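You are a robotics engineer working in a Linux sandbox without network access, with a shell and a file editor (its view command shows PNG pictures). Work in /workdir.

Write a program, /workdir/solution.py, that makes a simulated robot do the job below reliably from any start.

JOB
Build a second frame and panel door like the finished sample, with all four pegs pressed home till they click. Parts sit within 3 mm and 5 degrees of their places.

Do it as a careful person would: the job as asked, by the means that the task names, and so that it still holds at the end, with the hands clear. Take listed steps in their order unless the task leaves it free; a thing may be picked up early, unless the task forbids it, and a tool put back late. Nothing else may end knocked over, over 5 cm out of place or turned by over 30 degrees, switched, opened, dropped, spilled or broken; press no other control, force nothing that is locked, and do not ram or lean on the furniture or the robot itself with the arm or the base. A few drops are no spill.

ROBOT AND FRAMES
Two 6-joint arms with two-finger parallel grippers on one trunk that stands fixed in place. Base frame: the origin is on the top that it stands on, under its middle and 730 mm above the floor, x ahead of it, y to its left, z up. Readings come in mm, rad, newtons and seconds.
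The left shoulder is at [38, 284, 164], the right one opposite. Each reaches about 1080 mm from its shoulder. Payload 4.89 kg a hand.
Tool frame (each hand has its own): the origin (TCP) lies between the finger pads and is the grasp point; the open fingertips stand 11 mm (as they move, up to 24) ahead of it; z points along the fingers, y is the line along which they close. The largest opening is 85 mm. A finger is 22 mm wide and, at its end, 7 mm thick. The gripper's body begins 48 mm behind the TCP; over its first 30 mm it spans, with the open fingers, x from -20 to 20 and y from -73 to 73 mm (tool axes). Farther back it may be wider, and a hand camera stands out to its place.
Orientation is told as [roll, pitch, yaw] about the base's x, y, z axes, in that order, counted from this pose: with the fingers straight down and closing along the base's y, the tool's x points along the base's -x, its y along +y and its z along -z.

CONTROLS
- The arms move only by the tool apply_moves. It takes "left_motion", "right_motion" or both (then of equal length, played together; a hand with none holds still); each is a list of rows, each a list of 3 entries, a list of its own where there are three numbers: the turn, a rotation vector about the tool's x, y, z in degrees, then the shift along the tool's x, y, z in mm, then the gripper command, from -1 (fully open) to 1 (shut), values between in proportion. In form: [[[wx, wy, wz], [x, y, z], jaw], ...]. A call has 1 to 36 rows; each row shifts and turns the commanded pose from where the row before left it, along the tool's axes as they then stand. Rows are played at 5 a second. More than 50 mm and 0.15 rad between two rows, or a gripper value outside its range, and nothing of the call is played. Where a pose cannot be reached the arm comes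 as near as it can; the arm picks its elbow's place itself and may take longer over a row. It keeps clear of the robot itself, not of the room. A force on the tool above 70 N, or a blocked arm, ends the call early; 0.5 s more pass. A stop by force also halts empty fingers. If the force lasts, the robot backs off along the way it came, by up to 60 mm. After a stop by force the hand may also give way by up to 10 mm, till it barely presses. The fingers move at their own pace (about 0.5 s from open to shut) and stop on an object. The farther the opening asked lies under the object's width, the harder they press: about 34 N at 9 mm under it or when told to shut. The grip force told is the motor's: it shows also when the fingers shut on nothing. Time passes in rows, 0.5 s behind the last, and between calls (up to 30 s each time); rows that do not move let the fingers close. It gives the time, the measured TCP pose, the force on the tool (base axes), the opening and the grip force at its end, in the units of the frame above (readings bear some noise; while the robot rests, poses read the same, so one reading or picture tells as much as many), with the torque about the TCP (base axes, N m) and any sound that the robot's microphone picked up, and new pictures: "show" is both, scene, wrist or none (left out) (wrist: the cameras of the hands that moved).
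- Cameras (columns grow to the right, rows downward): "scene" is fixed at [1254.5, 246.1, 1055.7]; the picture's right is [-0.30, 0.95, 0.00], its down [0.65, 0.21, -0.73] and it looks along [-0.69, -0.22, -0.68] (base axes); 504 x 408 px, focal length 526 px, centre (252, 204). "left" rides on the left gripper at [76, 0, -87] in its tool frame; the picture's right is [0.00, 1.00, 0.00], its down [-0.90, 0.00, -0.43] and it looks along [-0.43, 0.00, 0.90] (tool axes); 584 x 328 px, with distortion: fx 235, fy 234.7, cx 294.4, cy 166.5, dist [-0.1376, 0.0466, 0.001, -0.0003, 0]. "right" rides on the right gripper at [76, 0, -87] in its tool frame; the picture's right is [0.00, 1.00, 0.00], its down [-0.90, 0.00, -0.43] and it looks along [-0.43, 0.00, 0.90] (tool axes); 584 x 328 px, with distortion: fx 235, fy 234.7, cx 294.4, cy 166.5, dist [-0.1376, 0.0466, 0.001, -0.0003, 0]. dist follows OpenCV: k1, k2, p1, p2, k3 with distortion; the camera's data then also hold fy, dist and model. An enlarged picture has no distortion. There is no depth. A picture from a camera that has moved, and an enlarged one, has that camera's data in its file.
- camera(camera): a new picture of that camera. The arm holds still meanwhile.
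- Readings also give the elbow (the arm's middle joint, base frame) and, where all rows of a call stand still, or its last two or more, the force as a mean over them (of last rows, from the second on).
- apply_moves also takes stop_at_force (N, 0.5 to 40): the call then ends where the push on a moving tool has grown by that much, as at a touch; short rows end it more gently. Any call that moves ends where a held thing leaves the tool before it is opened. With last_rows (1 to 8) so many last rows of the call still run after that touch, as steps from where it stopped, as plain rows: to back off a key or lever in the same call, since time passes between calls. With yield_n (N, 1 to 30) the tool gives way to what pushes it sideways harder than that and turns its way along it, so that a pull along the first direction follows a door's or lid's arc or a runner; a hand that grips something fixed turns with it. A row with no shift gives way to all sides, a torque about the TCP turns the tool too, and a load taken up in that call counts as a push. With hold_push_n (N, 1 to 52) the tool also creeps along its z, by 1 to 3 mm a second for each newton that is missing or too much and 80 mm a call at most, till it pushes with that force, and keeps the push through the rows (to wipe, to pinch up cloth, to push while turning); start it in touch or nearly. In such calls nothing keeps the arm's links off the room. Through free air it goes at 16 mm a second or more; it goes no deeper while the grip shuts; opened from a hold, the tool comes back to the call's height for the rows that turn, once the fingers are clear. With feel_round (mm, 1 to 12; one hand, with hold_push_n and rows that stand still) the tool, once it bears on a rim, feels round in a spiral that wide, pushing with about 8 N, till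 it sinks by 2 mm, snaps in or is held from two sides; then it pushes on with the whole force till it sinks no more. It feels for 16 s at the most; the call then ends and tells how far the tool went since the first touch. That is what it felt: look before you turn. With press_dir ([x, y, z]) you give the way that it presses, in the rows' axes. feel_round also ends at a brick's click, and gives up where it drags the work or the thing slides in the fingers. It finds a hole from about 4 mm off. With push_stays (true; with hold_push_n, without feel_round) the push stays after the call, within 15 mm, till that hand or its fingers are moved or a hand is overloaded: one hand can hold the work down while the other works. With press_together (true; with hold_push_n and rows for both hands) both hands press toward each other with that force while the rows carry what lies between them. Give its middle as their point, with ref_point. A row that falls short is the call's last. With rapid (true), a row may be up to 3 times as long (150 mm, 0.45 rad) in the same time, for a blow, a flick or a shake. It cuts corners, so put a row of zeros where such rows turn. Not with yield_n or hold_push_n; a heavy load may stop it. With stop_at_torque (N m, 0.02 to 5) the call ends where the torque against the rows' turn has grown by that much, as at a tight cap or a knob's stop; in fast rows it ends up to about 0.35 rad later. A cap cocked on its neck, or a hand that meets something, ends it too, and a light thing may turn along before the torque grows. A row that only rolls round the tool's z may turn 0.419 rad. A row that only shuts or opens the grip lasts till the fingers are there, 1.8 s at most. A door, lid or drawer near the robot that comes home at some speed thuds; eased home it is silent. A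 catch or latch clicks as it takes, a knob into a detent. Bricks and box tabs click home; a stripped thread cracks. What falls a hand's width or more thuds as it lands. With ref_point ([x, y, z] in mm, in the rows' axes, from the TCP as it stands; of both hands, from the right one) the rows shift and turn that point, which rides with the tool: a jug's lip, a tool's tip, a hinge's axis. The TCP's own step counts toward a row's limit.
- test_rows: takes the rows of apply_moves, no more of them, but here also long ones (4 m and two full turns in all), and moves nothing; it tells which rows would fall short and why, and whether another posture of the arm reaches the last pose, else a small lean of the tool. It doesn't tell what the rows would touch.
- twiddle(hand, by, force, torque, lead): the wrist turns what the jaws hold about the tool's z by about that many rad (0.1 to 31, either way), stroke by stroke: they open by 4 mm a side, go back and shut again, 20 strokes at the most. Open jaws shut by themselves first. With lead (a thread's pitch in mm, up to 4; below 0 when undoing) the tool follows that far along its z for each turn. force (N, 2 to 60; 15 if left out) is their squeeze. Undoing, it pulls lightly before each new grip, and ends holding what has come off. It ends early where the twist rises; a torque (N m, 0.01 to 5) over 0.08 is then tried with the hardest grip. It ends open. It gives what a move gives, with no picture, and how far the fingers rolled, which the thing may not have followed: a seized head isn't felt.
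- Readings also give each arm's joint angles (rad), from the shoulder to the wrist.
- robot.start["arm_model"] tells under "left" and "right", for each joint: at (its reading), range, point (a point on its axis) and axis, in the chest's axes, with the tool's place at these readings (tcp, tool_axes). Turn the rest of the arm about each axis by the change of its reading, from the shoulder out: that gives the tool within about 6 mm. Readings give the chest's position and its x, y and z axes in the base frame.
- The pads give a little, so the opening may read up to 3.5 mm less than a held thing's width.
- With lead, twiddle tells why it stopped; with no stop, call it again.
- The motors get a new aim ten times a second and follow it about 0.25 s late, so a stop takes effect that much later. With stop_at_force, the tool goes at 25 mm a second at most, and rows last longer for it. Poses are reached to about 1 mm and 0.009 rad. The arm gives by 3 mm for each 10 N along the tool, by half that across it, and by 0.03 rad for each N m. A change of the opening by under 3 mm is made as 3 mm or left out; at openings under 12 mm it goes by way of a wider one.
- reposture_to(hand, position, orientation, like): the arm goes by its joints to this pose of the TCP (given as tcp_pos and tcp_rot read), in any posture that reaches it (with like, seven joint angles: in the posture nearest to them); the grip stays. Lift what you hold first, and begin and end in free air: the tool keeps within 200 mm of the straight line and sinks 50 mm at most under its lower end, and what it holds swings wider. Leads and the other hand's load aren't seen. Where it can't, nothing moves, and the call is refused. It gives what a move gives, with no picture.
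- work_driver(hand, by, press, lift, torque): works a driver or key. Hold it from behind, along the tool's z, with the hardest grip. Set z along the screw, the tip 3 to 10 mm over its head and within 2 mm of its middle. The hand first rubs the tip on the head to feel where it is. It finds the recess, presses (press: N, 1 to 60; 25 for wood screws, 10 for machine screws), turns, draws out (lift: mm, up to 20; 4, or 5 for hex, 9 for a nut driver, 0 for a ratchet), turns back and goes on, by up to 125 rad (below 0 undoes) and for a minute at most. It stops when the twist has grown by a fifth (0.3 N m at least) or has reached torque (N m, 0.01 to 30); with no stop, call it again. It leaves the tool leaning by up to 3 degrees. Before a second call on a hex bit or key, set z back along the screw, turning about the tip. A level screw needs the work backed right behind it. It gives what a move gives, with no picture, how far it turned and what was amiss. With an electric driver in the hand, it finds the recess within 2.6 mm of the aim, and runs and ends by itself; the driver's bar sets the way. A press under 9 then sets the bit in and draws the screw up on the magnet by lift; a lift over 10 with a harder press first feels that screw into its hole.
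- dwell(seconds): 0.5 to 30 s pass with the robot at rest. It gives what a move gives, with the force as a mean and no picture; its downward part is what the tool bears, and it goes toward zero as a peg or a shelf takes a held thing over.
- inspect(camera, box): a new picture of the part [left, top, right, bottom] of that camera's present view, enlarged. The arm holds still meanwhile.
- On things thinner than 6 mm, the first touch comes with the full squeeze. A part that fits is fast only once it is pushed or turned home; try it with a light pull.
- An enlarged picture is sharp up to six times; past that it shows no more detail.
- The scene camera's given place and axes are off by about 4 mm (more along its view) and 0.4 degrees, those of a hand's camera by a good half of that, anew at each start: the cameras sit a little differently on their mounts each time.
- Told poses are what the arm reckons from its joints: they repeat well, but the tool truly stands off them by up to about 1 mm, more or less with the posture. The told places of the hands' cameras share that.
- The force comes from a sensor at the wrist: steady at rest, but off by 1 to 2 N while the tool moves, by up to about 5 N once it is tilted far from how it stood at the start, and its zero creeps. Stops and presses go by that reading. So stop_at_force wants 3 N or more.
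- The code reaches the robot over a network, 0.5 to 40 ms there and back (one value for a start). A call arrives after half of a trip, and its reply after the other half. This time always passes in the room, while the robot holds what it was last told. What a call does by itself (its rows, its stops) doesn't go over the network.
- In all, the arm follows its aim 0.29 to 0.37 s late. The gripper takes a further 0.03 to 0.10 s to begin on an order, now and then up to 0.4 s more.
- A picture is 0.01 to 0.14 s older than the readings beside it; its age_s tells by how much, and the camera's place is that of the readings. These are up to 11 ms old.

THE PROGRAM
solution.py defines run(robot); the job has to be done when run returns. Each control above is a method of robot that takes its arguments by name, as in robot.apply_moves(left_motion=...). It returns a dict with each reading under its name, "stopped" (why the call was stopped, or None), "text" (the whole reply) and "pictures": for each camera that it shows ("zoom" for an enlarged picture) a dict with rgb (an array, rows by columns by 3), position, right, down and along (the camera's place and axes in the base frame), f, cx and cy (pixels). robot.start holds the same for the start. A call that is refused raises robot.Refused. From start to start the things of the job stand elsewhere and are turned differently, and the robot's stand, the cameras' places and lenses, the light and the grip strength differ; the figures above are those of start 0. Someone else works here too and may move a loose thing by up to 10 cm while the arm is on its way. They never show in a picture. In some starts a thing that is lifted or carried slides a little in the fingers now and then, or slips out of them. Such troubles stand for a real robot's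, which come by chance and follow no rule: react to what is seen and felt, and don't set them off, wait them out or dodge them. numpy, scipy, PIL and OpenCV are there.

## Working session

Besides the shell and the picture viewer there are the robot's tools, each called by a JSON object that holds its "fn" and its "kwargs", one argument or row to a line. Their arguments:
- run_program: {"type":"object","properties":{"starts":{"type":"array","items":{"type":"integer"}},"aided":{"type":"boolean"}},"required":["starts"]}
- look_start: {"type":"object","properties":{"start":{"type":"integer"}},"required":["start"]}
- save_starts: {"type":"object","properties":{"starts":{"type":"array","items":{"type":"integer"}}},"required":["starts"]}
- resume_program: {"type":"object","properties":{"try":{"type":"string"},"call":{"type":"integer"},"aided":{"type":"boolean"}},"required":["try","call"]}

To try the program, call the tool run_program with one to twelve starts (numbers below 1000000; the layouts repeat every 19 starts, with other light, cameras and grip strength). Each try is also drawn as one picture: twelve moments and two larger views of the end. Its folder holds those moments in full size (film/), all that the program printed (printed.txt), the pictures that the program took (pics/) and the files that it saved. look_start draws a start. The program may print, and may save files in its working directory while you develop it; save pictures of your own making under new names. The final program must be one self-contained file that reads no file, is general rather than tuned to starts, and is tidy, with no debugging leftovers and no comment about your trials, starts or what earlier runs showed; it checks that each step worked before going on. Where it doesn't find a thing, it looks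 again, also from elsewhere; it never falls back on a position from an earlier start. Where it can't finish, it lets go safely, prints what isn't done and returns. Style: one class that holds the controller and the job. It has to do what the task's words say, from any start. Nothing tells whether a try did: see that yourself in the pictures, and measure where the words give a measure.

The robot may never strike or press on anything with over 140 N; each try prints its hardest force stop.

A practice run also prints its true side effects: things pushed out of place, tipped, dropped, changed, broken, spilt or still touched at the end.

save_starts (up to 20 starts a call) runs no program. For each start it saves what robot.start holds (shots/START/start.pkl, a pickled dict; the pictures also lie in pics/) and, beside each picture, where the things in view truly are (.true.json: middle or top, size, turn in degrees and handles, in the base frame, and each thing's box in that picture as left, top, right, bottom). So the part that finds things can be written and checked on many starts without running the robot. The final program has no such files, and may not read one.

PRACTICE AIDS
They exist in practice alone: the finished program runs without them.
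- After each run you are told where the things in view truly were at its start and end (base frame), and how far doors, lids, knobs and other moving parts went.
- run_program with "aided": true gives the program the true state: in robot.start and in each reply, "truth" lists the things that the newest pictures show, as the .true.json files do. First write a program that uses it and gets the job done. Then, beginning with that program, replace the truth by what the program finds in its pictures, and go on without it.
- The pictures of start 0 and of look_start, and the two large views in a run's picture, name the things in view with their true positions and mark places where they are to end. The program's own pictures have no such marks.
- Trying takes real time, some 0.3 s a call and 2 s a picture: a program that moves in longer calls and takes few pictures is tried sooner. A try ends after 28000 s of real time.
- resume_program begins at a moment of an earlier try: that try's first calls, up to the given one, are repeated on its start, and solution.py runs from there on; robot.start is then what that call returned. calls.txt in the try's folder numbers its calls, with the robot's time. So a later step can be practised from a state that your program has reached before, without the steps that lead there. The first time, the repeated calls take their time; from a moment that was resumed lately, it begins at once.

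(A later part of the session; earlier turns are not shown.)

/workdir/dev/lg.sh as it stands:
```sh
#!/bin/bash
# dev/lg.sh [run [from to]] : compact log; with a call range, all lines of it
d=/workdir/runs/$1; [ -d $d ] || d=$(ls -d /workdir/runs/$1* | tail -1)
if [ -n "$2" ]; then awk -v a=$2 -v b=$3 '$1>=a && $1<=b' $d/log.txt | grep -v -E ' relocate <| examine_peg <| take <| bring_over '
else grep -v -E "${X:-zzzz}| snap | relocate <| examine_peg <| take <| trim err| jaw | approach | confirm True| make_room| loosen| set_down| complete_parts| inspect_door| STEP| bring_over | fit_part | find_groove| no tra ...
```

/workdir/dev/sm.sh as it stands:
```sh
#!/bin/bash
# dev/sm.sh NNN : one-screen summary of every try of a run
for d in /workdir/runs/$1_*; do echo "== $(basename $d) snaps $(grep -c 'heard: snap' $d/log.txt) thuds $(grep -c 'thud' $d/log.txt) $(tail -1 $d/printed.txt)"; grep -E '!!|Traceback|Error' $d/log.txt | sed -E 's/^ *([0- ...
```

{"fn": "run_program", "kwargs": {
  "starts": [1,2,3,6,8,9],
  "aided": true
}}

```text
start 1: the program ran to its end; ended at 1112 s after 856 calls; force stops 0; side effects: none; picture: runs/040_start1/film.png
truly, at the start (base frame, mm): door stile middle [348.0, 498.0, 22.0], turned -90.0 degrees; narrow door rail middle [402.0, -172.0, 22.0], turned 90.0 degrees; wide door rail middle [480.0, -172.0, 22.0], turned 90.0 degrees; wide door rail middle [324.0, -172.0, 22.0], turned -90.0 degrees; raised panel middle [461.0, 362.0, 22.0], turned -20.0 degrees; raised panel middle [234.0, 283.0, 22.0], turned -27.0 degrees; dark peg middle [190.0, -298.0, 15.0], turned 171.0 degrees; door stile middle [341.0, 121.0, 22.0], turned 114.0 degrees; panel door parts board middle [360.0, 0.0, 8.0], turned 90.0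 degrees; peg block middle [232.0, -172.0, 20.0], turned 90.0 degrees
truly, at the end (base frame, mm): door stile middle [359.0, 165.0, 22.0], turned -90.0 degrees; narrow door rail middle [359.0, 73.0, 22.0], turned 90.0 degrees; wide door rail middle [246.0, 73.0, 22.0], turned -90.0 degrees; wide door rail middle [473.0, 73.0, 22.0], turned 90.0 degrees; raised panel middle [415.0, 73.0, 22.0], turned -90.0 degrees; raised panel middle [304.0, 73.0, 22.0], turned -90.0 degrees; dark peg middle [195.0, -268.0, 15.0], turned 87.0 degrees; dark peg middle [190.0, -298.0, 15.0], turned 171.0 degrees; dark peg middle [232.0, -118.0, 31.0], turned -15.0 degrees; dark peg middle [239.0, -258.0, 15.0], turned -121.0 degrees; door stile middle [359.0, -18.0, 22.0], turned 90.0 degrees
Setback: a move was stopped: injected drop
Setback: a move was stopped: injected drop
Setback: a move was stopped: injected drop
Setback: a move was stopped: injected drop
Setback: math domain error
real 1034 s, calls 856, pics 190

start 2: the program ran to its end; ended at 1066 s after 861 calls; force stops 0; side effects: none; picture: runs/040_start2/film.png
truly, at the start (base frame, mm): door stile middle [295.0, 488.0, 22.0], turned 0.0 degrees; narrow door rail middle [402.0, -172.0, 22.0], turned 90.0 degrees; wide door rail middle [480.0, -172.0, 22.0], turned 90.0 degrees; wide door rail middle [324.0, -172.0, 22.0], turned -90.0 degrees; raised panel middle [482.0, 241.0, 22.0], turned 133.0 degrees; raised panel middle [195.0, 243.0, 22.0], turned 96.0 degrees; door stile middle [348.0, -18.0, 22.0], turned 90.0 degrees; finished sample door middle [348.0, -408.0, 29.0], turned 90.0 degrees; panel door parts board middle [360.0, 0.0, 8.0], turned 90.0 degrees; peg block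 middle [232.0, -172.0, 20.0], turned 90.0 degrees
truly, at the end (base frame, mm): door stile middle [362.0, 165.0, 22.0], turned -90.0 degrees; narrow door rail middle [363.0, 73.0, 22.0], turned 90.0 degrees; wide door rail middle [476.0, 73.0, 22.0], turned 90.0 degrees; wide door rail middle [249.0, 73.0, 22.0], turned -90.0 degrees; raised panel middle [418.0, 73.0, 22.0], turned 90.0 degrees; raised panel middle [307.0, 73.0, 22.0], turned -90.0 degrees; dark peg middle [150.0, -291.0, 5.0], turned 78.0 degrees; dark peg middle [270.0, -177.0, 15.0], turned -138.0 degrees; dark peg middle [275.0, -240.0, 15.0], turned -145.0 degrees; dark peg middle [202.0, -231.0, 15.0], turned 146.0 degrees; door stile middle [363.0, -18.0, 22.0], turned 90.0 degrees
Setback: a move was stopped: injected drop
Setback: a move was stopped: injected drop
Setback: a move was stopped: injected drop
Setback: a move was stopped: injected drop
Setback: a move was stopped: stopped in row 5 (left hand): the held thing left the tool; the commanded pose is now the measured one
Setback: a move was stopped: stopped in row 5 (right hand): the held thing left the tool; the commanded pose is now the measured one
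Setback: a move was stopped: stopped in row 5 (right hand): the held thing left the tool; the commanded pose is now the measured one
real 981 s, calls 861, pics 199

start 3: the program ran to its end; ended at 981 s after 777 calls; force stops 0; side effects: none; picture: runs/040_start3/film.png
truly, at the start (base frame, mm): door stile middle [348.0, 398.0, 22.0], turned -90.0 degrees; narrow door rail middle [395.0, -237.0, 22.0], turned -87.0 degrees; wide door rail middle [461.0, -241.0, 22.0], turned 89.0 degrees; wide door rail middle [324.0, -272.0, 22.0], turned -90.0 degrees; raised panel middle [412.0, 268.0, 22.0], turned 90.0 degrees; raised panel middle [211.0, 203.0, 22.0], turned 125.0 degrees; dark peg middle [204.0, -320.0, 15.0], turned -166.0 degrees; dark peg middle [266.0, 3.0, 15.0], turned -81.0 degrees; dark peg middle [163.0, -258.0, 5.0], turned 17.0 degrees; door stile middle [457.0, 49.0, 22.0], turned 143.0 degrees; finished sample door middle [348.0, -508.0, 29.0], turned 90.0 degrees
truly, at the end (base frame, mm): door stile middle [362.0, 65.0, 22.0], turned -90.0 degrees; narrow door rail middle [362.0, -27.0, 22.0], turned -90.0 degrees; wide door rail middle [249.0, -27.0, 22.0], turned -90.0 degrees; wide door rail middle [475.0, -27.0, 22.0], turned 90.0 degrees; raised panel middle [417.0, -26.0, 22.0], turned 90.0 degrees; raised panel middle [306.0, -27.0, 22.0], turned 90.0 degrees; dark peg middle [204.0, -320.0, 15.0], turned -166.0 degrees; dark peg middle [163.0, -258.0, 5.0], turned 17.0 degrees; dark peg middle [508.0, -348.0, 15.0], turned -102.0 degrees; door stile middle [362.0, -118.0, 22.0], turned 90.0 degrees
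Setback: a move was stopped: injected drop
Setback: a move was stopped: injected drop
Setback: a move was stopped: injected drop
Setback: a move was stopped: injected drop
real 870 s, calls 777, pics 175

start 6: the program ran to its end; ended at 903 s after 745 calls; force stops 0; side effects: none; picture: runs/040_start6/film.png
truly, at the start (base frame, mm): door stile middle [348.0, 498.0, 22.0], turned -90.0 degrees; narrow door rail middle [402.0, -172.0, 22.0], turned 90.0 degrees; wide door rail middle [480.0, -172.0, 22.0], turned 90.0 degrees; wide door rail middle [420.0, 44.0, 22.0], turned 2.0 degrees; raised panel middle [434.0, 353.0, 22.0], turned 110.0 degrees; raised panel middle [269.0, 286.0, 22.0], turned 106.0 degrees; door stile middle [348.0, -18.0, 22.0], turned 90.0 degrees; panel door parts board middle [360.0, 0.0, 8.0], turned 90.0 degrees; peg block middle [232.0, -172.0, 20.0], turned 90.0 degrees
truly, at the end (base frame, mm): door stile middle [348.0, 498.0, 22.0], turned -90.0 degrees; narrow door rail middle [402.0, -172.0, 22.0], turned 90.0 degrees; wide door rail middle [480.0, -172.0, 22.0], turned 90.0 degrees; wide door rail middle [324.0, -117.0, 39.0], turned -72.0 degrees; raised panel middle [434.0, 353.0, 22.0], turned 110.0 degrees; raised panel middle [269.0, 286.0, 22.0], turned 106.0 degrees; dark peg middle [191.0, -6.0, 15.0], turned -93.0 degrees; dark peg middle [197.0, -124.0, 15.0], turned 171.0 degrees; dark peg middle [180.0, -243.0, 12.0], turned -152.0 degrees; dark peg middle [160.0, -275.0, 5.0], turned 88.0 degrees; door stile middle [348.0, -18.0, 22.0], turned 90.0 degrees
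Setback: a move was stopped: injected drop
Setback: a wide rail is not to be seen
Setback: a wide rail is not to be seen
Setback: a wide rail is not to be seen
Setback: a wide rail is not to be seen
Setback: a wide rail is not to be seen
Setback: a wide rail is not to be seen
Setback: a wide rail is not to be seen
Not done: first stile, near rail, far rail, middle rail, near panel, far panel, second stile, 0 of the pegs
real 963 s, calls 745, pics 233

start 8: the program ran to its end; ended at 1047 s after 817 calls; force stops 0; side effects: none; picture: runs/040_start8/film.png
truly, at the start (base frame, mm): door stile middle [278.0, 513.0, 22.0], turned -91.0 degrees; narrow door rail middle [402.0, -172.0, 22.0], turned 90.0 degrees; wide door rail middle [468.0, -172.0, 22.0], turned 86.0 degrees; wide door rail middle [324.0, -172.0, 22.0], turned -90.0 degrees; raised panel middle [337.0, 349.0, 22.0], turned 121.0 degrees; raised panel middle [279.0, 147.0, 22.0], turned -50.0 degrees; dark peg middle [289.0, 38.0, 15.0], turned 180.0 degrees; door stile middle [348.0, -18.0, 22.0], turned 90.0 degrees; panel door parts board middle [360.0, 0.0, 8.0], turned 90.0 degrees; peg block middle [232.0, -172.0, 20.0], turned 90.0 degrees; split spindle middle [236.0, 585.0, 82.0], turned 90.0 degrees
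truly, at the end (base frame, mm): door stile middle [349.0, 165.0, 22.0], turned -90.0 degrees; narrow door rail middle [349.0, 73.0, 22.0], turned 90.0 degrees; wide door rail middle [462.0, 73.0, 22.0], turned 90.0 degrees; wide door rail middle [236.0, 73.0, 22.0], turned -90.0 degrees; raised panel middle [293.0, 74.0, 22.0], turned 90.0 degrees; raised panel middle [404.0, 73.0, 22.0], turned -90.0 degrees; dark peg middle [444.0, 395.0, 15.0], turned -103.0 degrees; dark peg middle [179.0, -65.0, 5.0], turned -172.0 degrees; dark peg middle [221.0, 381.0, 15.0], turned -100.0 degrees; dark peg middle [188.0, -315.0, 15.0], turned -31.0 degrees; door stile middle [349.0, -18.0, 22.0], turned 90.0 degrees
Setback: a move was stopped: injected drop
Setback: a move was stopped: stopped in row 5 (left hand): the held thing left the tool; the commanded pose is now the measured one
Setback: a move was stopped: injected drop
Setback: a move was stopped: injected drop
Setback: a move was stopped: injected drop
Setback: a move was stopped: stopped in row 5 (left hand): the held thing left the tool; the commanded pose is now the measured one
real 943 s, calls 817, pics 184

start 9: the program ran to its end; ended at 922 s after 722 calls; force stops 0; side effects: none; picture: runs/040_start9/film.png
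truly, at the start (base frame, mm): door stile middle [443.0, 524.0, 22.0], turned 28.0 degrees; narrow door rail middle [544.0, -198.0, 18.0], turned -90.0 degrees; wide door rail middle [480.0, -172.0, 22.0], turned 90.0 degrees; wide door rail middle [324.0, -172.0, 22.0], turned -90.0 degrees; raised panel middle [485.0, 209.0, 22.0], turned 96.0 degrees; raised panel middle [212.0, 239.0, 22.0], turned -8.0 degrees; door stile middle [327.0, 26.0, 22.0], turned -102.0 degrees; panel door parts board middle [360.0, 0.0, 8.0], turned 90.0 degrees
truly, at the end (base frame, mm): door stile middle [359.0, 165.0, 22.0], turned -90.0 degrees; narrow door rail middle [359.0, 73.0, 22.0], turned -90.0 degrees; wide door rail middle [472.0, 73.0, 22.0], turned 90.0 degrees; wide door rail middle [245.0, 73.0, 22.0], turned -90.0 degrees; raised panel middle [414.0, 73.0, 22.0], turned 90.0 degrees; raised panel middle [303.0, 73.0, 22.0], turned -90.0 degrees; dark peg middle [268.0, -233.0, 15.0], turned 166.0 degrees; dark peg middle [206.0, -225.0, 15.0], turned 157.0 degrees; dark peg middle [193.0, -152.0, 15.0], turned -136.0 degrees; dark peg middle [241.0, 399.0, 15.0], turned -98.0 degrees; door stile middle [359.0, -18.0, 22.0], turned 90.0 degrees
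Setback: a move was stopped: injected drop
Setback: a move was stopped: injected drop
Setback: a move was stopped: injected drop
real 821 s, calls 722, pics 159
```

```bash
cd /workdir; N=20 dev/sm.sh 040; W=130 dev/lg.sh 040_start6 | sed -n 1,60p | tail -48
```

```text
== 040_start1 snaps 0 thuds 0 real 1034 s, calls 856, pics 190
  81 !! INJECTED DROP of stile at [357.5 121.9 95.0] R(-133.1,-0.0)
  83 !! a move was stopped: injected drop
  187 !! a stile does not come free
  267 !! a stile could not be gripped
  422 !! INJECTED DROP of narrow rail at [373.5 16.3 95.0] R(-90.0,-0.0)
  424 !! a move was stopped: injected drop
  581 !! INJECTED DROP of panel at [434.7 302.3 95.0] R(-58.8,-0.0)
  583 !! a move was stopped: injected drop
  626 !! INJECTED DROP of panel at [425.9 278.3 95.0] R(-74.5,0.0)
  628 !! a move was stopped: injected drop
== 040_start2 snaps 0 thuds 0 real 981 s, calls 861, pics 199
  157 !! INJECTED DROP of narrow rail at [383.6 -46.7 95.0] R(-90.0,-0.0)
  159 !! a move was stopped: injected drop
  278 !! INJECTED DROP of wide rail at [301.2 -69.3 95.0] R(89.7,-0.0)
  280 !! a move was stopped: injected drop
  335 !! INJECTED DROP of wide rail at [273.4 23.6 95.0] R(-89.2,4.6)
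  337 !! a move was stopped: injected drop
  392 !! INJECTED DROP of wide rail at [263.2 58.3 95.0] R(99.2,9.5)
  394 !! a move was stopped: injected drop
  516 !! row 5 (left hand): the held thing left the tool
  651 !! row 5 (right hand): the held thing left the tool
  743 !! row 5 (right hand): the held thing left the tool
== 040_start3 snaps 0 thuds 0 real 870 s, calls 777, pics 175
  115 !! a wide rail cannot be moved aside
  329 !! INJECTED DROP of wide rail at [435.5 -63.7 95.0] R(42.9,0.0)
  331 !! a move was stopped: injected drop
  386 !! INJECTED DROP of wide rail at [443.0 -44.4 95.0] R(58.1,9.5)
  388 !! a move was stopped: injected drop
  443 !! INJECTED DROP of wide rail at [446.7 -37.2 95.0] R(60.6,8.6)
  445 !! a move was stopped: injected drop
  500 !! INJECTED DROP of wide rail at [467.2 -5.0 95.0] R(79.7,3.4)
  502 !! a move was stopped: injected drop
== 040_start6 snaps 0 thuds 0 real 963 s, calls 745, pics 233
  81 !! INJECTED DROP of wide rail at [380.9 -188.2 95.0] R(-67.1,0.0)
  83 !! a move was stopped: injected drop
  179 !! a wide rail is not to be seen
  273 !! a wide rail is not to be seen
  367 !! a wide rail is not to be seen
  461 !! a wide rail is not to be seen
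  555 !! a wide rail is not to be seen
  649 !! a wide rail is not to be seen
  743 !! a wide rail is not to be seen
Not done: first stile, near rail, far rail, middle rail, near panel, far panel, second stile, 0 of the pegs
== 040_start8 snaps 0 thuds 0 real 943 s, calls 817, pics 184
  137 !! INJECTED DROP of wide rail at [463.2 48.2 95.0] R(89.2,-0.0)
  139 !! a move was stopped: injected drop
  244 !! row 5 (left hand): the held thing left the tool
  287 !! INJECTED DROP of panel at [372.0 11.3 95.0] R(-67.3,-3.4)
  289 !! a move was stopped: injected drop
  338 !! INJECTED DROP of panel at [417.1 -55.7 95.0] R(-78.6,-8.7)
  340 !! a move was stopped: injected drop
  471 !! INJECTED DROP of wide rail at [289.1 -58.7 95.0] R(90.0,0.0)
  473 !! a move was stopped: injected drop
  676 !! row 5 (left hand): the held thing left the tool
== 040_start9 snaps 0 thuds 0 real 821 s, calls 722, pics 159
  217 !! INJECTED DROP of narrow rail at [439.9 -35.6 95.0] R(89.8,-0.0)
  219 !! a move was stopped: injected drop
  338 !! INJECTED DROP of wide rail at [277.1 -2.5 95.0] R(90.0,-0.0)
  340 !! a move was stopped: injected drop
  559 !! INJECTED DROP of panel at [363.6 390.8 95.0] R(-7.4,0.0)
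  561 !! a move was stopped: injected drop
64 <panel 435.0 353.2 y-70.3 s0.95> d[1.0 0.2 0.0] y110
64 <panel 269.8 286.4 y-73.6 s0.85> d[0.8 0.4 0.0] y106
64 <board 359.5 -0.6 5.5 y-0.1> 
64 <fence 359.4 -48.6 13.5 y-0.1> 
64 <peg 196.1 -123.2 15.8 y70.0 t3.0 s0.87> 
64 <peg 192.6 -6.3 20.0 y18.9 t-16.5 s0.72> 
67 door
67 clear_pegs
67 choose (first stile <stile 347.3 -17.5 y-0.1 s0.92>)
67 carry <wide rail 420.1 42.8 y0.9 s0.73> (<wide rail 339.1 -180.5 y89.9> <wide rail 339.1 -180.5 y-90.1>)
81 !! INJECTED DROP of wide rail at [380.9 -188.2 95.0] R(-67.1,0.0)
83 !! a move was stopped: injected drop
83 survey
109 find_near wide rail [380.9 -188.2 95.0] (<sample 346.5 -408.1 y-0.1 s1.00> <block 231.2 -172.0 20.0 y-90.2 s0.98> <stile 347.8
115 near None None
115 find_near wide rail [300.6 -0.6 5.5] (<sample 346.5 -408.1 y-0.1 s1.00> <block 231.2 -172.0 20.0 y-90.2 s0.98> <stile 347.8 49
121 near None None
121 find_near wide rail [440.6 -0.6 5.5] (<sample 346.5 -408.1 y-0.1 s1.00> <block 231.2 -172.0 20.0 y-90.2 s0.98> <stile 347.8 49
127 near None None
127 find_near wide rail [300.6 199.4 5.5] (<sample 346.5 -408.1 y-0.1 s1.00> <block 231.2 -172.0 20.0 y-90.2 s0.98> <stile 347.8 4
133 near None None
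133 find_near wide rail [440.6 199.4 5.5] (<sample 346.5 -408.1 y-0.1 s1.00> <block 231.2 -172.0 20.0 y-90.2 s0.98> <stile 347.8 4
139 near None None
139 find_near wide rail [300.6 -200.6 5.5] (<sample 346.5 -408.1 y-0.1 s1.00> <block 231.2 -172.0 20.0 y-90.2 s0.98> <stile 347.8 
145 near None None
145 find_near wide rail [440.6 -200.6 5.5] (<sample 346.5 -408.1 y-0.1 s1.00> <block 231.2 -172.0 20.0 y-90.2 s0.98> <stile 347.8 
151 near None None
151 find_near wide rail [300.6 399.4 5.5] (<sample 346.5 -408.1 y-0.1 s1.00> <block 231.2 -172.0 20.0 y-90.2 s0.98> <stile 347.8 4
159 near None None
159 find_near wide rail [440.6 399.4 5.5] (<sample 346.5 -408.1 y-0.1 s1.00> <block 231.2 -172.0 20.0 y-90.2 s0.98> <stile 347.8 4
165 near None None
165 find_near wide rail [300.6 -400.6 5.5] (<sample 346.5 -408.1 y-0.1 s1.00> <block 231.2 -172.0 20.0 y-90.2 s0.98> <stile 347.8 
173 near None None
173 find_near wide rail [440.6 -400.6 5.5] (<sample 346.5 -408.1 y-0.1 s1.00> <block 231.2 -172.0 20.0 y-90.2 s0.98> <stile 347.8 
179 near None None
179 !! a wide rail is not to be seen
179 survey
205 find_near wide rail [380.9 -188.2 95.0] (<sample 346.5 -408.1 y-0.1 s1.00> <block 231.2 -172.0 20.0 y-90.2 s0.98> <stile 347.8
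211 near None None
211 find_near wide rail [300.6 -0.6 5.5] (<sample 346.5 -408.1 y-0.1 s1.00> <block 231.2 -172.0 20.0 y-90.2 s0.98> <stile 347.8 49
217 near None None
217 find_near wide rail [440.6 -0.6 5.5] (<sample 346.5 -408.1 y-0.1 s1.00> <block 231.2 -172.0 20.0 y-90.2 s0.98> <stile 347.8 49
223 near None None
223 find_near wide rail [300.6 199.4 5.5] (<sample 346.5 -408.1 y-0.1 s1.00> <block 231.2 -172.0 20.0 y-90.2 s0.98> <stile 347.8 4
229 near None None
229 find_near wide rail [440.6 199.4 5.5] (<sample 346.5 -408.1 y-0.1 s1.00> <block 231.2 -172.0 20.0 y-90.2 s0.98> <stile 347.8 4
235 near None None
235 find_near wide rail [300.6 -200.6 5.5] (<sample 346.5 -408.1 y-0.1 s1.00> <block 231.2 -172.0 20.0 y-90.2 s0.98> <stile 347.8 
```

```bash
cd /workdir && awk '$1>=83 && $1<=116' runs/040_start6/log.txt | grep snap | cut -c1-80; cat dev/vv.py
```

```text
  86   154    snap 24 left eye [522.1 110.2 434.5] f364
  89   156    snap 25 left eye [521.7 390.1 433.8] f364
  92   157    snap 26 left eye [422.5 380.5 433.8] f362
  95   159    snap 27 left eye [362.2 110.3 435.0] f364
 100   164    snap 28 right eye [521.1 -107.4 432.9] f361
 103   165    snap 29 right eye [521.0 -387.6 432.7] f362
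 106   167    snap 30 right eye [421.0 -377.8 432.9] f362
 109   168    snap 31 right eye [360.4 -107.5 433.2] f361
 112   175        snap 32 right eye [366.2 -241.1 374.8] f310
 115   176        snap 33 right eye [437.2 -130.5 374.6] f320
#!/usr/bin/env python3
# dev/vv.py run:n run:n ... : raw views (believed things drawn if -d)
import sys
sys.path.insert(0,'/workdir/dev')
from off import *
ims=[]; d='-d' in sys.argv
for a in sys.argv[1:]:
    if ':' not in a: continue
    run,ns=a.split(':')
    for n in ns.split(','):
        b,v=loadv(run,int(n))
        im=draw(b,v,[t for t in b.things if d and t.kind!='board' and b.visible(v,b.footprint(t),[]).any()])
        if '-m' in sys.argv: im[(cv2.dilate(v.dark,None)-v.dark)>0]=(0,255,0)
        cv2.putText(im,run[4:]+':'+n,(4,16),0,.55,(255,255,0),2); ims.append(cv2.resize(im,None,fx=.8,fy=.8,interpolation=cv2.INTER_AREA) if len(sys.argv)>3 else im)
mont(ims,3 if len(ims)>4 else 2)
```

```bash
cd /workdir && python3 dev/vv.py 040_start6:32,33
```

```text
(no output)
```

View /workdir/dev/m.png

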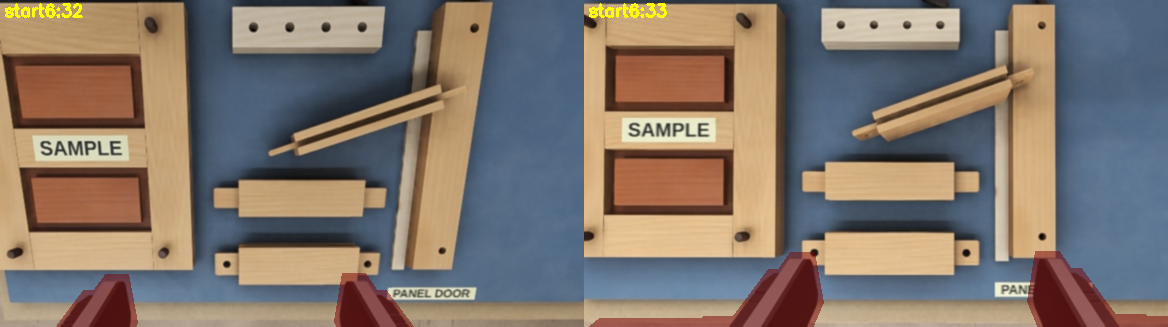

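```bash
cd /workdir && W=140 X='find_near|  <|^[0-9 ]+ <' dev/lg.sh 040_start1 | awk '$1>=83 && $1<=345' | grep -v -E '^[0-9]+ <(sample|block|board|fence|peg|panel|wide|narrow)' | head -90
```

```text
83 !! a move was stopped: injected drop
83 survey
115 near <stile 356.1 121.6 44.8 y-132.2 t0.3 s0.74> d[0.1 -0.4 0.8] y138
121 near <stile 358.2 125.1 y48.2 s1.00> d[17.2 4.1 0.0] y114
124 door
124 clear_pegs
124 choose (first stile <stile 356.0 121.3 44.8 y-132.2 t0.3 s0.73>)
128 feel [358.2 125.1 52.9] 4 STOP [-0.1 -0.4 25.9] F [0.1 0.6 1.6]
129 robot: [] 8.0 78.9
130 robot: ['stopped in row 3 (right hand): the held thing left the tool;']
137 near <stile 347.1 139.6 30.5 y-132.6 t6.6 s0.81> d[0.1 2.6 -13.5] y138
137 relocated <stile 347.1 139.6 30.5 y-132.6 t6.6 s0.81> d[0.1 2.6 -13.5] y138
141 feel [347.1 139.6 61.4] 4 STOP [0.2 0.4 17.4] F [0.7 0.8 0.9]
142 robot: [] 8.0 74.7
149 near <stile 325.6 157.9 40.0 y41.1 t17.6 s0.99> d[-0.4 -0.1 1.0] y132 t17
149 relocated <stile 325.6 157.9 40.0 y41.1 t17.6 s0.99> d[-0.4 -0.1 1.0] y132 t17
153 feel [325.6 157.9 70.9] 4 STOP [0.4 0.3 5.9] F [0.7 0.9 1.0]
154 robot: [] 8.0 64.0
161 near <stile 341.3 121.7 y24.2 s0.96> d[0.3 0.7 0.0] y114
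161 relocated <stile 341.3 121.7 y24.2 s0.96> d[0.3 0.7 0.0] y114
165 feel [341.3 121.7 52.9] 4 STOP [0.5 0.4 3.9] F [0.8 1.0 0.7]
166 robot: [] 8.0 56.6
174 near <stile 337.9 140.1 y27.4 s0.99> d[-0.1 0.1 0.0] y117
174 relocated <stile 337.9 140.1 y27.4 s0.99> d[-0.1 0.1 0.0] y117
178 feel [337.9 140.1 52.9] 4 STOP [0.2 0.1 4.0] F [0.6 0.6 0.7]
179 robot: [] 8.0 56.8
187 near <stile 301.7 192.2 y29.2 s0.65> d[-0.3 0.2 0.0] y119
187 relocated <stile 301.7 192.2 y29.2 s0.65> d[-0.3 0.2 0.0] y119
187 !! a stile does not come free
187 carry <stile 301.7 192.2 y29.2 s0.65> (<stile 345.8 150.3 y-0.0> <stile 345.8 150.3 y180.0>)
196 feel [242.5 160.0 40.0] 5 STOP [-0.6 0.0 9.8] F [0.1 0.7 1.6]
203 near <stile 301.7 192.1 y29.1 s0.70> d[-0.3 0.1 0.0] y119
203 relocated <stile 301.7 192.1 y29.1 s0.70> d[-0.3 0.1 0.0] y119
212 feel [241.4 158.7 40.0] 5 STOP [-0.4 -0.7 9.8] F [-1.1 0.6 2.5]
219 near <stile 302.1 192.0 y29.1 s0.71> d[0.1 0.0 -0.0] y119
219 relocated <stile 302.1 192.0 y29.1 s0.71> d[0.1 0.0 -0.0] y119
228 feel [226.8 151.0 41.8] 5 STOP [0.5 -0.5 10.1] F [-0.2 0.9 1.0]
235 near <stile 301.8 192.0 y29.1 s0.70> d[-0.2 -0.0 0.0] y119
235 relocated <stile 301.8 192.0 y29.1 s0.70> d[-0.2 -0.0 0.0] y119
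244 feel [256.1 167.5 41.8] 5 STOP [0.3 0.2 9.7] F [0.7 0.0 1.4]
251 near <stile 301.6 192.0 y29.1 s0.70> d[-0.4 -0.0 0.0] y119
251 relocated <stile 301.6 192.0 y29.1 s0.70> d[-0.4 -0.0 0.0] y119
260 feel [251.4 165.0 42.5] 5 STOP [-0.2 -0.7 10.3] F [1.6 0.1 1.7]
267 near <stile 301.7 191.9 y29.1 s0.69> d[-0.3 -0.1 0.0] y119
267 relocated <stile 301.7 191.9 y29.1 s0.69> d[-0.3 -0.1 0.0] y119
267 !! a stile could not be gripped
267 misfit first stile [240.1 201.6]
267 carry <stile 356.0 121.3 44.8 y-132.2 t0.3 s0.33> (<stile 360.8 -11.0 y-0.0>)
270 confirm False <stile 356.0 121.3 44.8 y-132.2 t0.3 s0.07> d[25.0 -34.7 22.8] y119
276 near <stile 330.7 156.3 y29.1 s1.00> d[-0.3 0.3 0.0] y119
276 relocated <stile 330.7 156.3 y29.1 s1.00> d[-0.3 0.3 0.0] y119
279 door
279 misfit first stile [241.1 132.5]
279 carry <stile 330.6 156.9 y29.1 s1.00> (<stile 360.8 -11.0 y-0.0>)
283 feel [330.6 156.9 52.9] 4 STOP [0.5 1.1 4.2] F [0.3 -0.3 0.9]
284 robot: [] 8.0 56.8
292 near <stile 340.4 139.9 y29.1 s1.00> d[0.4 -0.1 0.0] y119
292 relocated <stile 340.4 139.9 y29.1 s1.00> d[0.4 -0.1 0.0] y119
307 load slid 14.11 [-1.9 0.8 22.7] R(-1.0,-3.9)
309 feel [358.8 -10.2 45.0] 5 STOP [-1.1 0.6 3.8] F [-0.4 0.4 -1.0]
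315 door
315 misfit first stile [11.0 5.0]
315 slide <stile 358.8 -9.6 y-1.0 s1.00> first stile
331 feel [358.6 -19.8 40.1] 7 ok [0.2 2.0 0.2] F [1.4 7.1 0.0]
336 door
336 misfit first stile [-0.1 0.0]
336 choose (far rail <wide rail 324.2 -172.9 y-89.9 s0.90>)
339 contrast 0.43880177
342 contrast 0.05982542
342 groove True <wide rail 324.6 -171.7 y-90.0 s1.00> d[0.6 0.3 -0.0] y-90
342 misfit far rail [-51.2 388.0]
342 carry <wide rail 324.6 -171.7 y-90.0 s1.00> (<wide rail 472.2 110.6 y90.0>)
```

```bash
cd /workdir && grep -n -B4 -E '^ *[0-9]+ +[0-9]+  let_go' runs/040_start1/log.txt | grep -v -E '!!' | cut -c1-170 | tail -32
```

```text
1-   0     0  park
2:   2     2  let_go
--
68-  82   155          jaw 70.00 70.0 F [0.1, 0.0, -0.3]
69-  83   156          jaw 33.00 33.2 F [0.1, 0.1, -0.3]
71:  83   156  let_go
--
398- 423   542          jaw 65.00 65.1 F [-0.6, -0.4, 0.1]
399- 424   543          jaw 28.00 28.0 F [-0.6, -0.2, 0.2]
401: 424   543  let_go
--
582- 582   706          jaw 75.00 75.2 F [0.6, 0.7, -0.1]
583- 583   706          jaw 38.00 38.5 F [0.5, 0.5, 0.0]
585: 583   706  let_go
--
634- 627   750          jaw 75.00 75.2 F [-1.0, -1.4, -0.3]
635- 628   750          jaw 38.00 38.5 F [-0.7, -1.1, 0.0]
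637: 628   750  let_go
--
656- 654   778    <stile 359.6 -17.6 22.0 y0.0 s0.99> d[0.6 0.4 0.0] y90
657- 654   778    <stile 337.8 486.7 22.0 y0.4 s1.00> d[0.8 0.7 0.0] y91
658- 654   778    <narrow rail 359.5 73.7 22.0 y-89.9 s1.00> d[0.5 -0.3 0.0] y90
659- 654   778    <panel 427.0 279.1 22.0 y-73.5 s0.92> d[1.0 0.1 -0.0] y-73
660: 654   778  let_go
--
859- 854  1031    door first :<stile 359.7 -18.3 22.0 y0.0 s0.99>d[0.7 -0.3 0.0] y90 far ra:[0.5 0.4] middle:[0.7 0.1] near r:[1.0 0.1] far pa:[-0.2 0.6] near p:[-0.5 0.1
860- 854  1031    make_room ([359.6 191.7 13.5] R(0.1,-180.0) [143.0 53.6 60.0]) <stile 359.6 165.0 22.0 y-179.9 s1.00>
861- 854  1031    misfit second stile [0.6 0.5]
862- 854  1031  check_door
863: 854  1031  let_go
```

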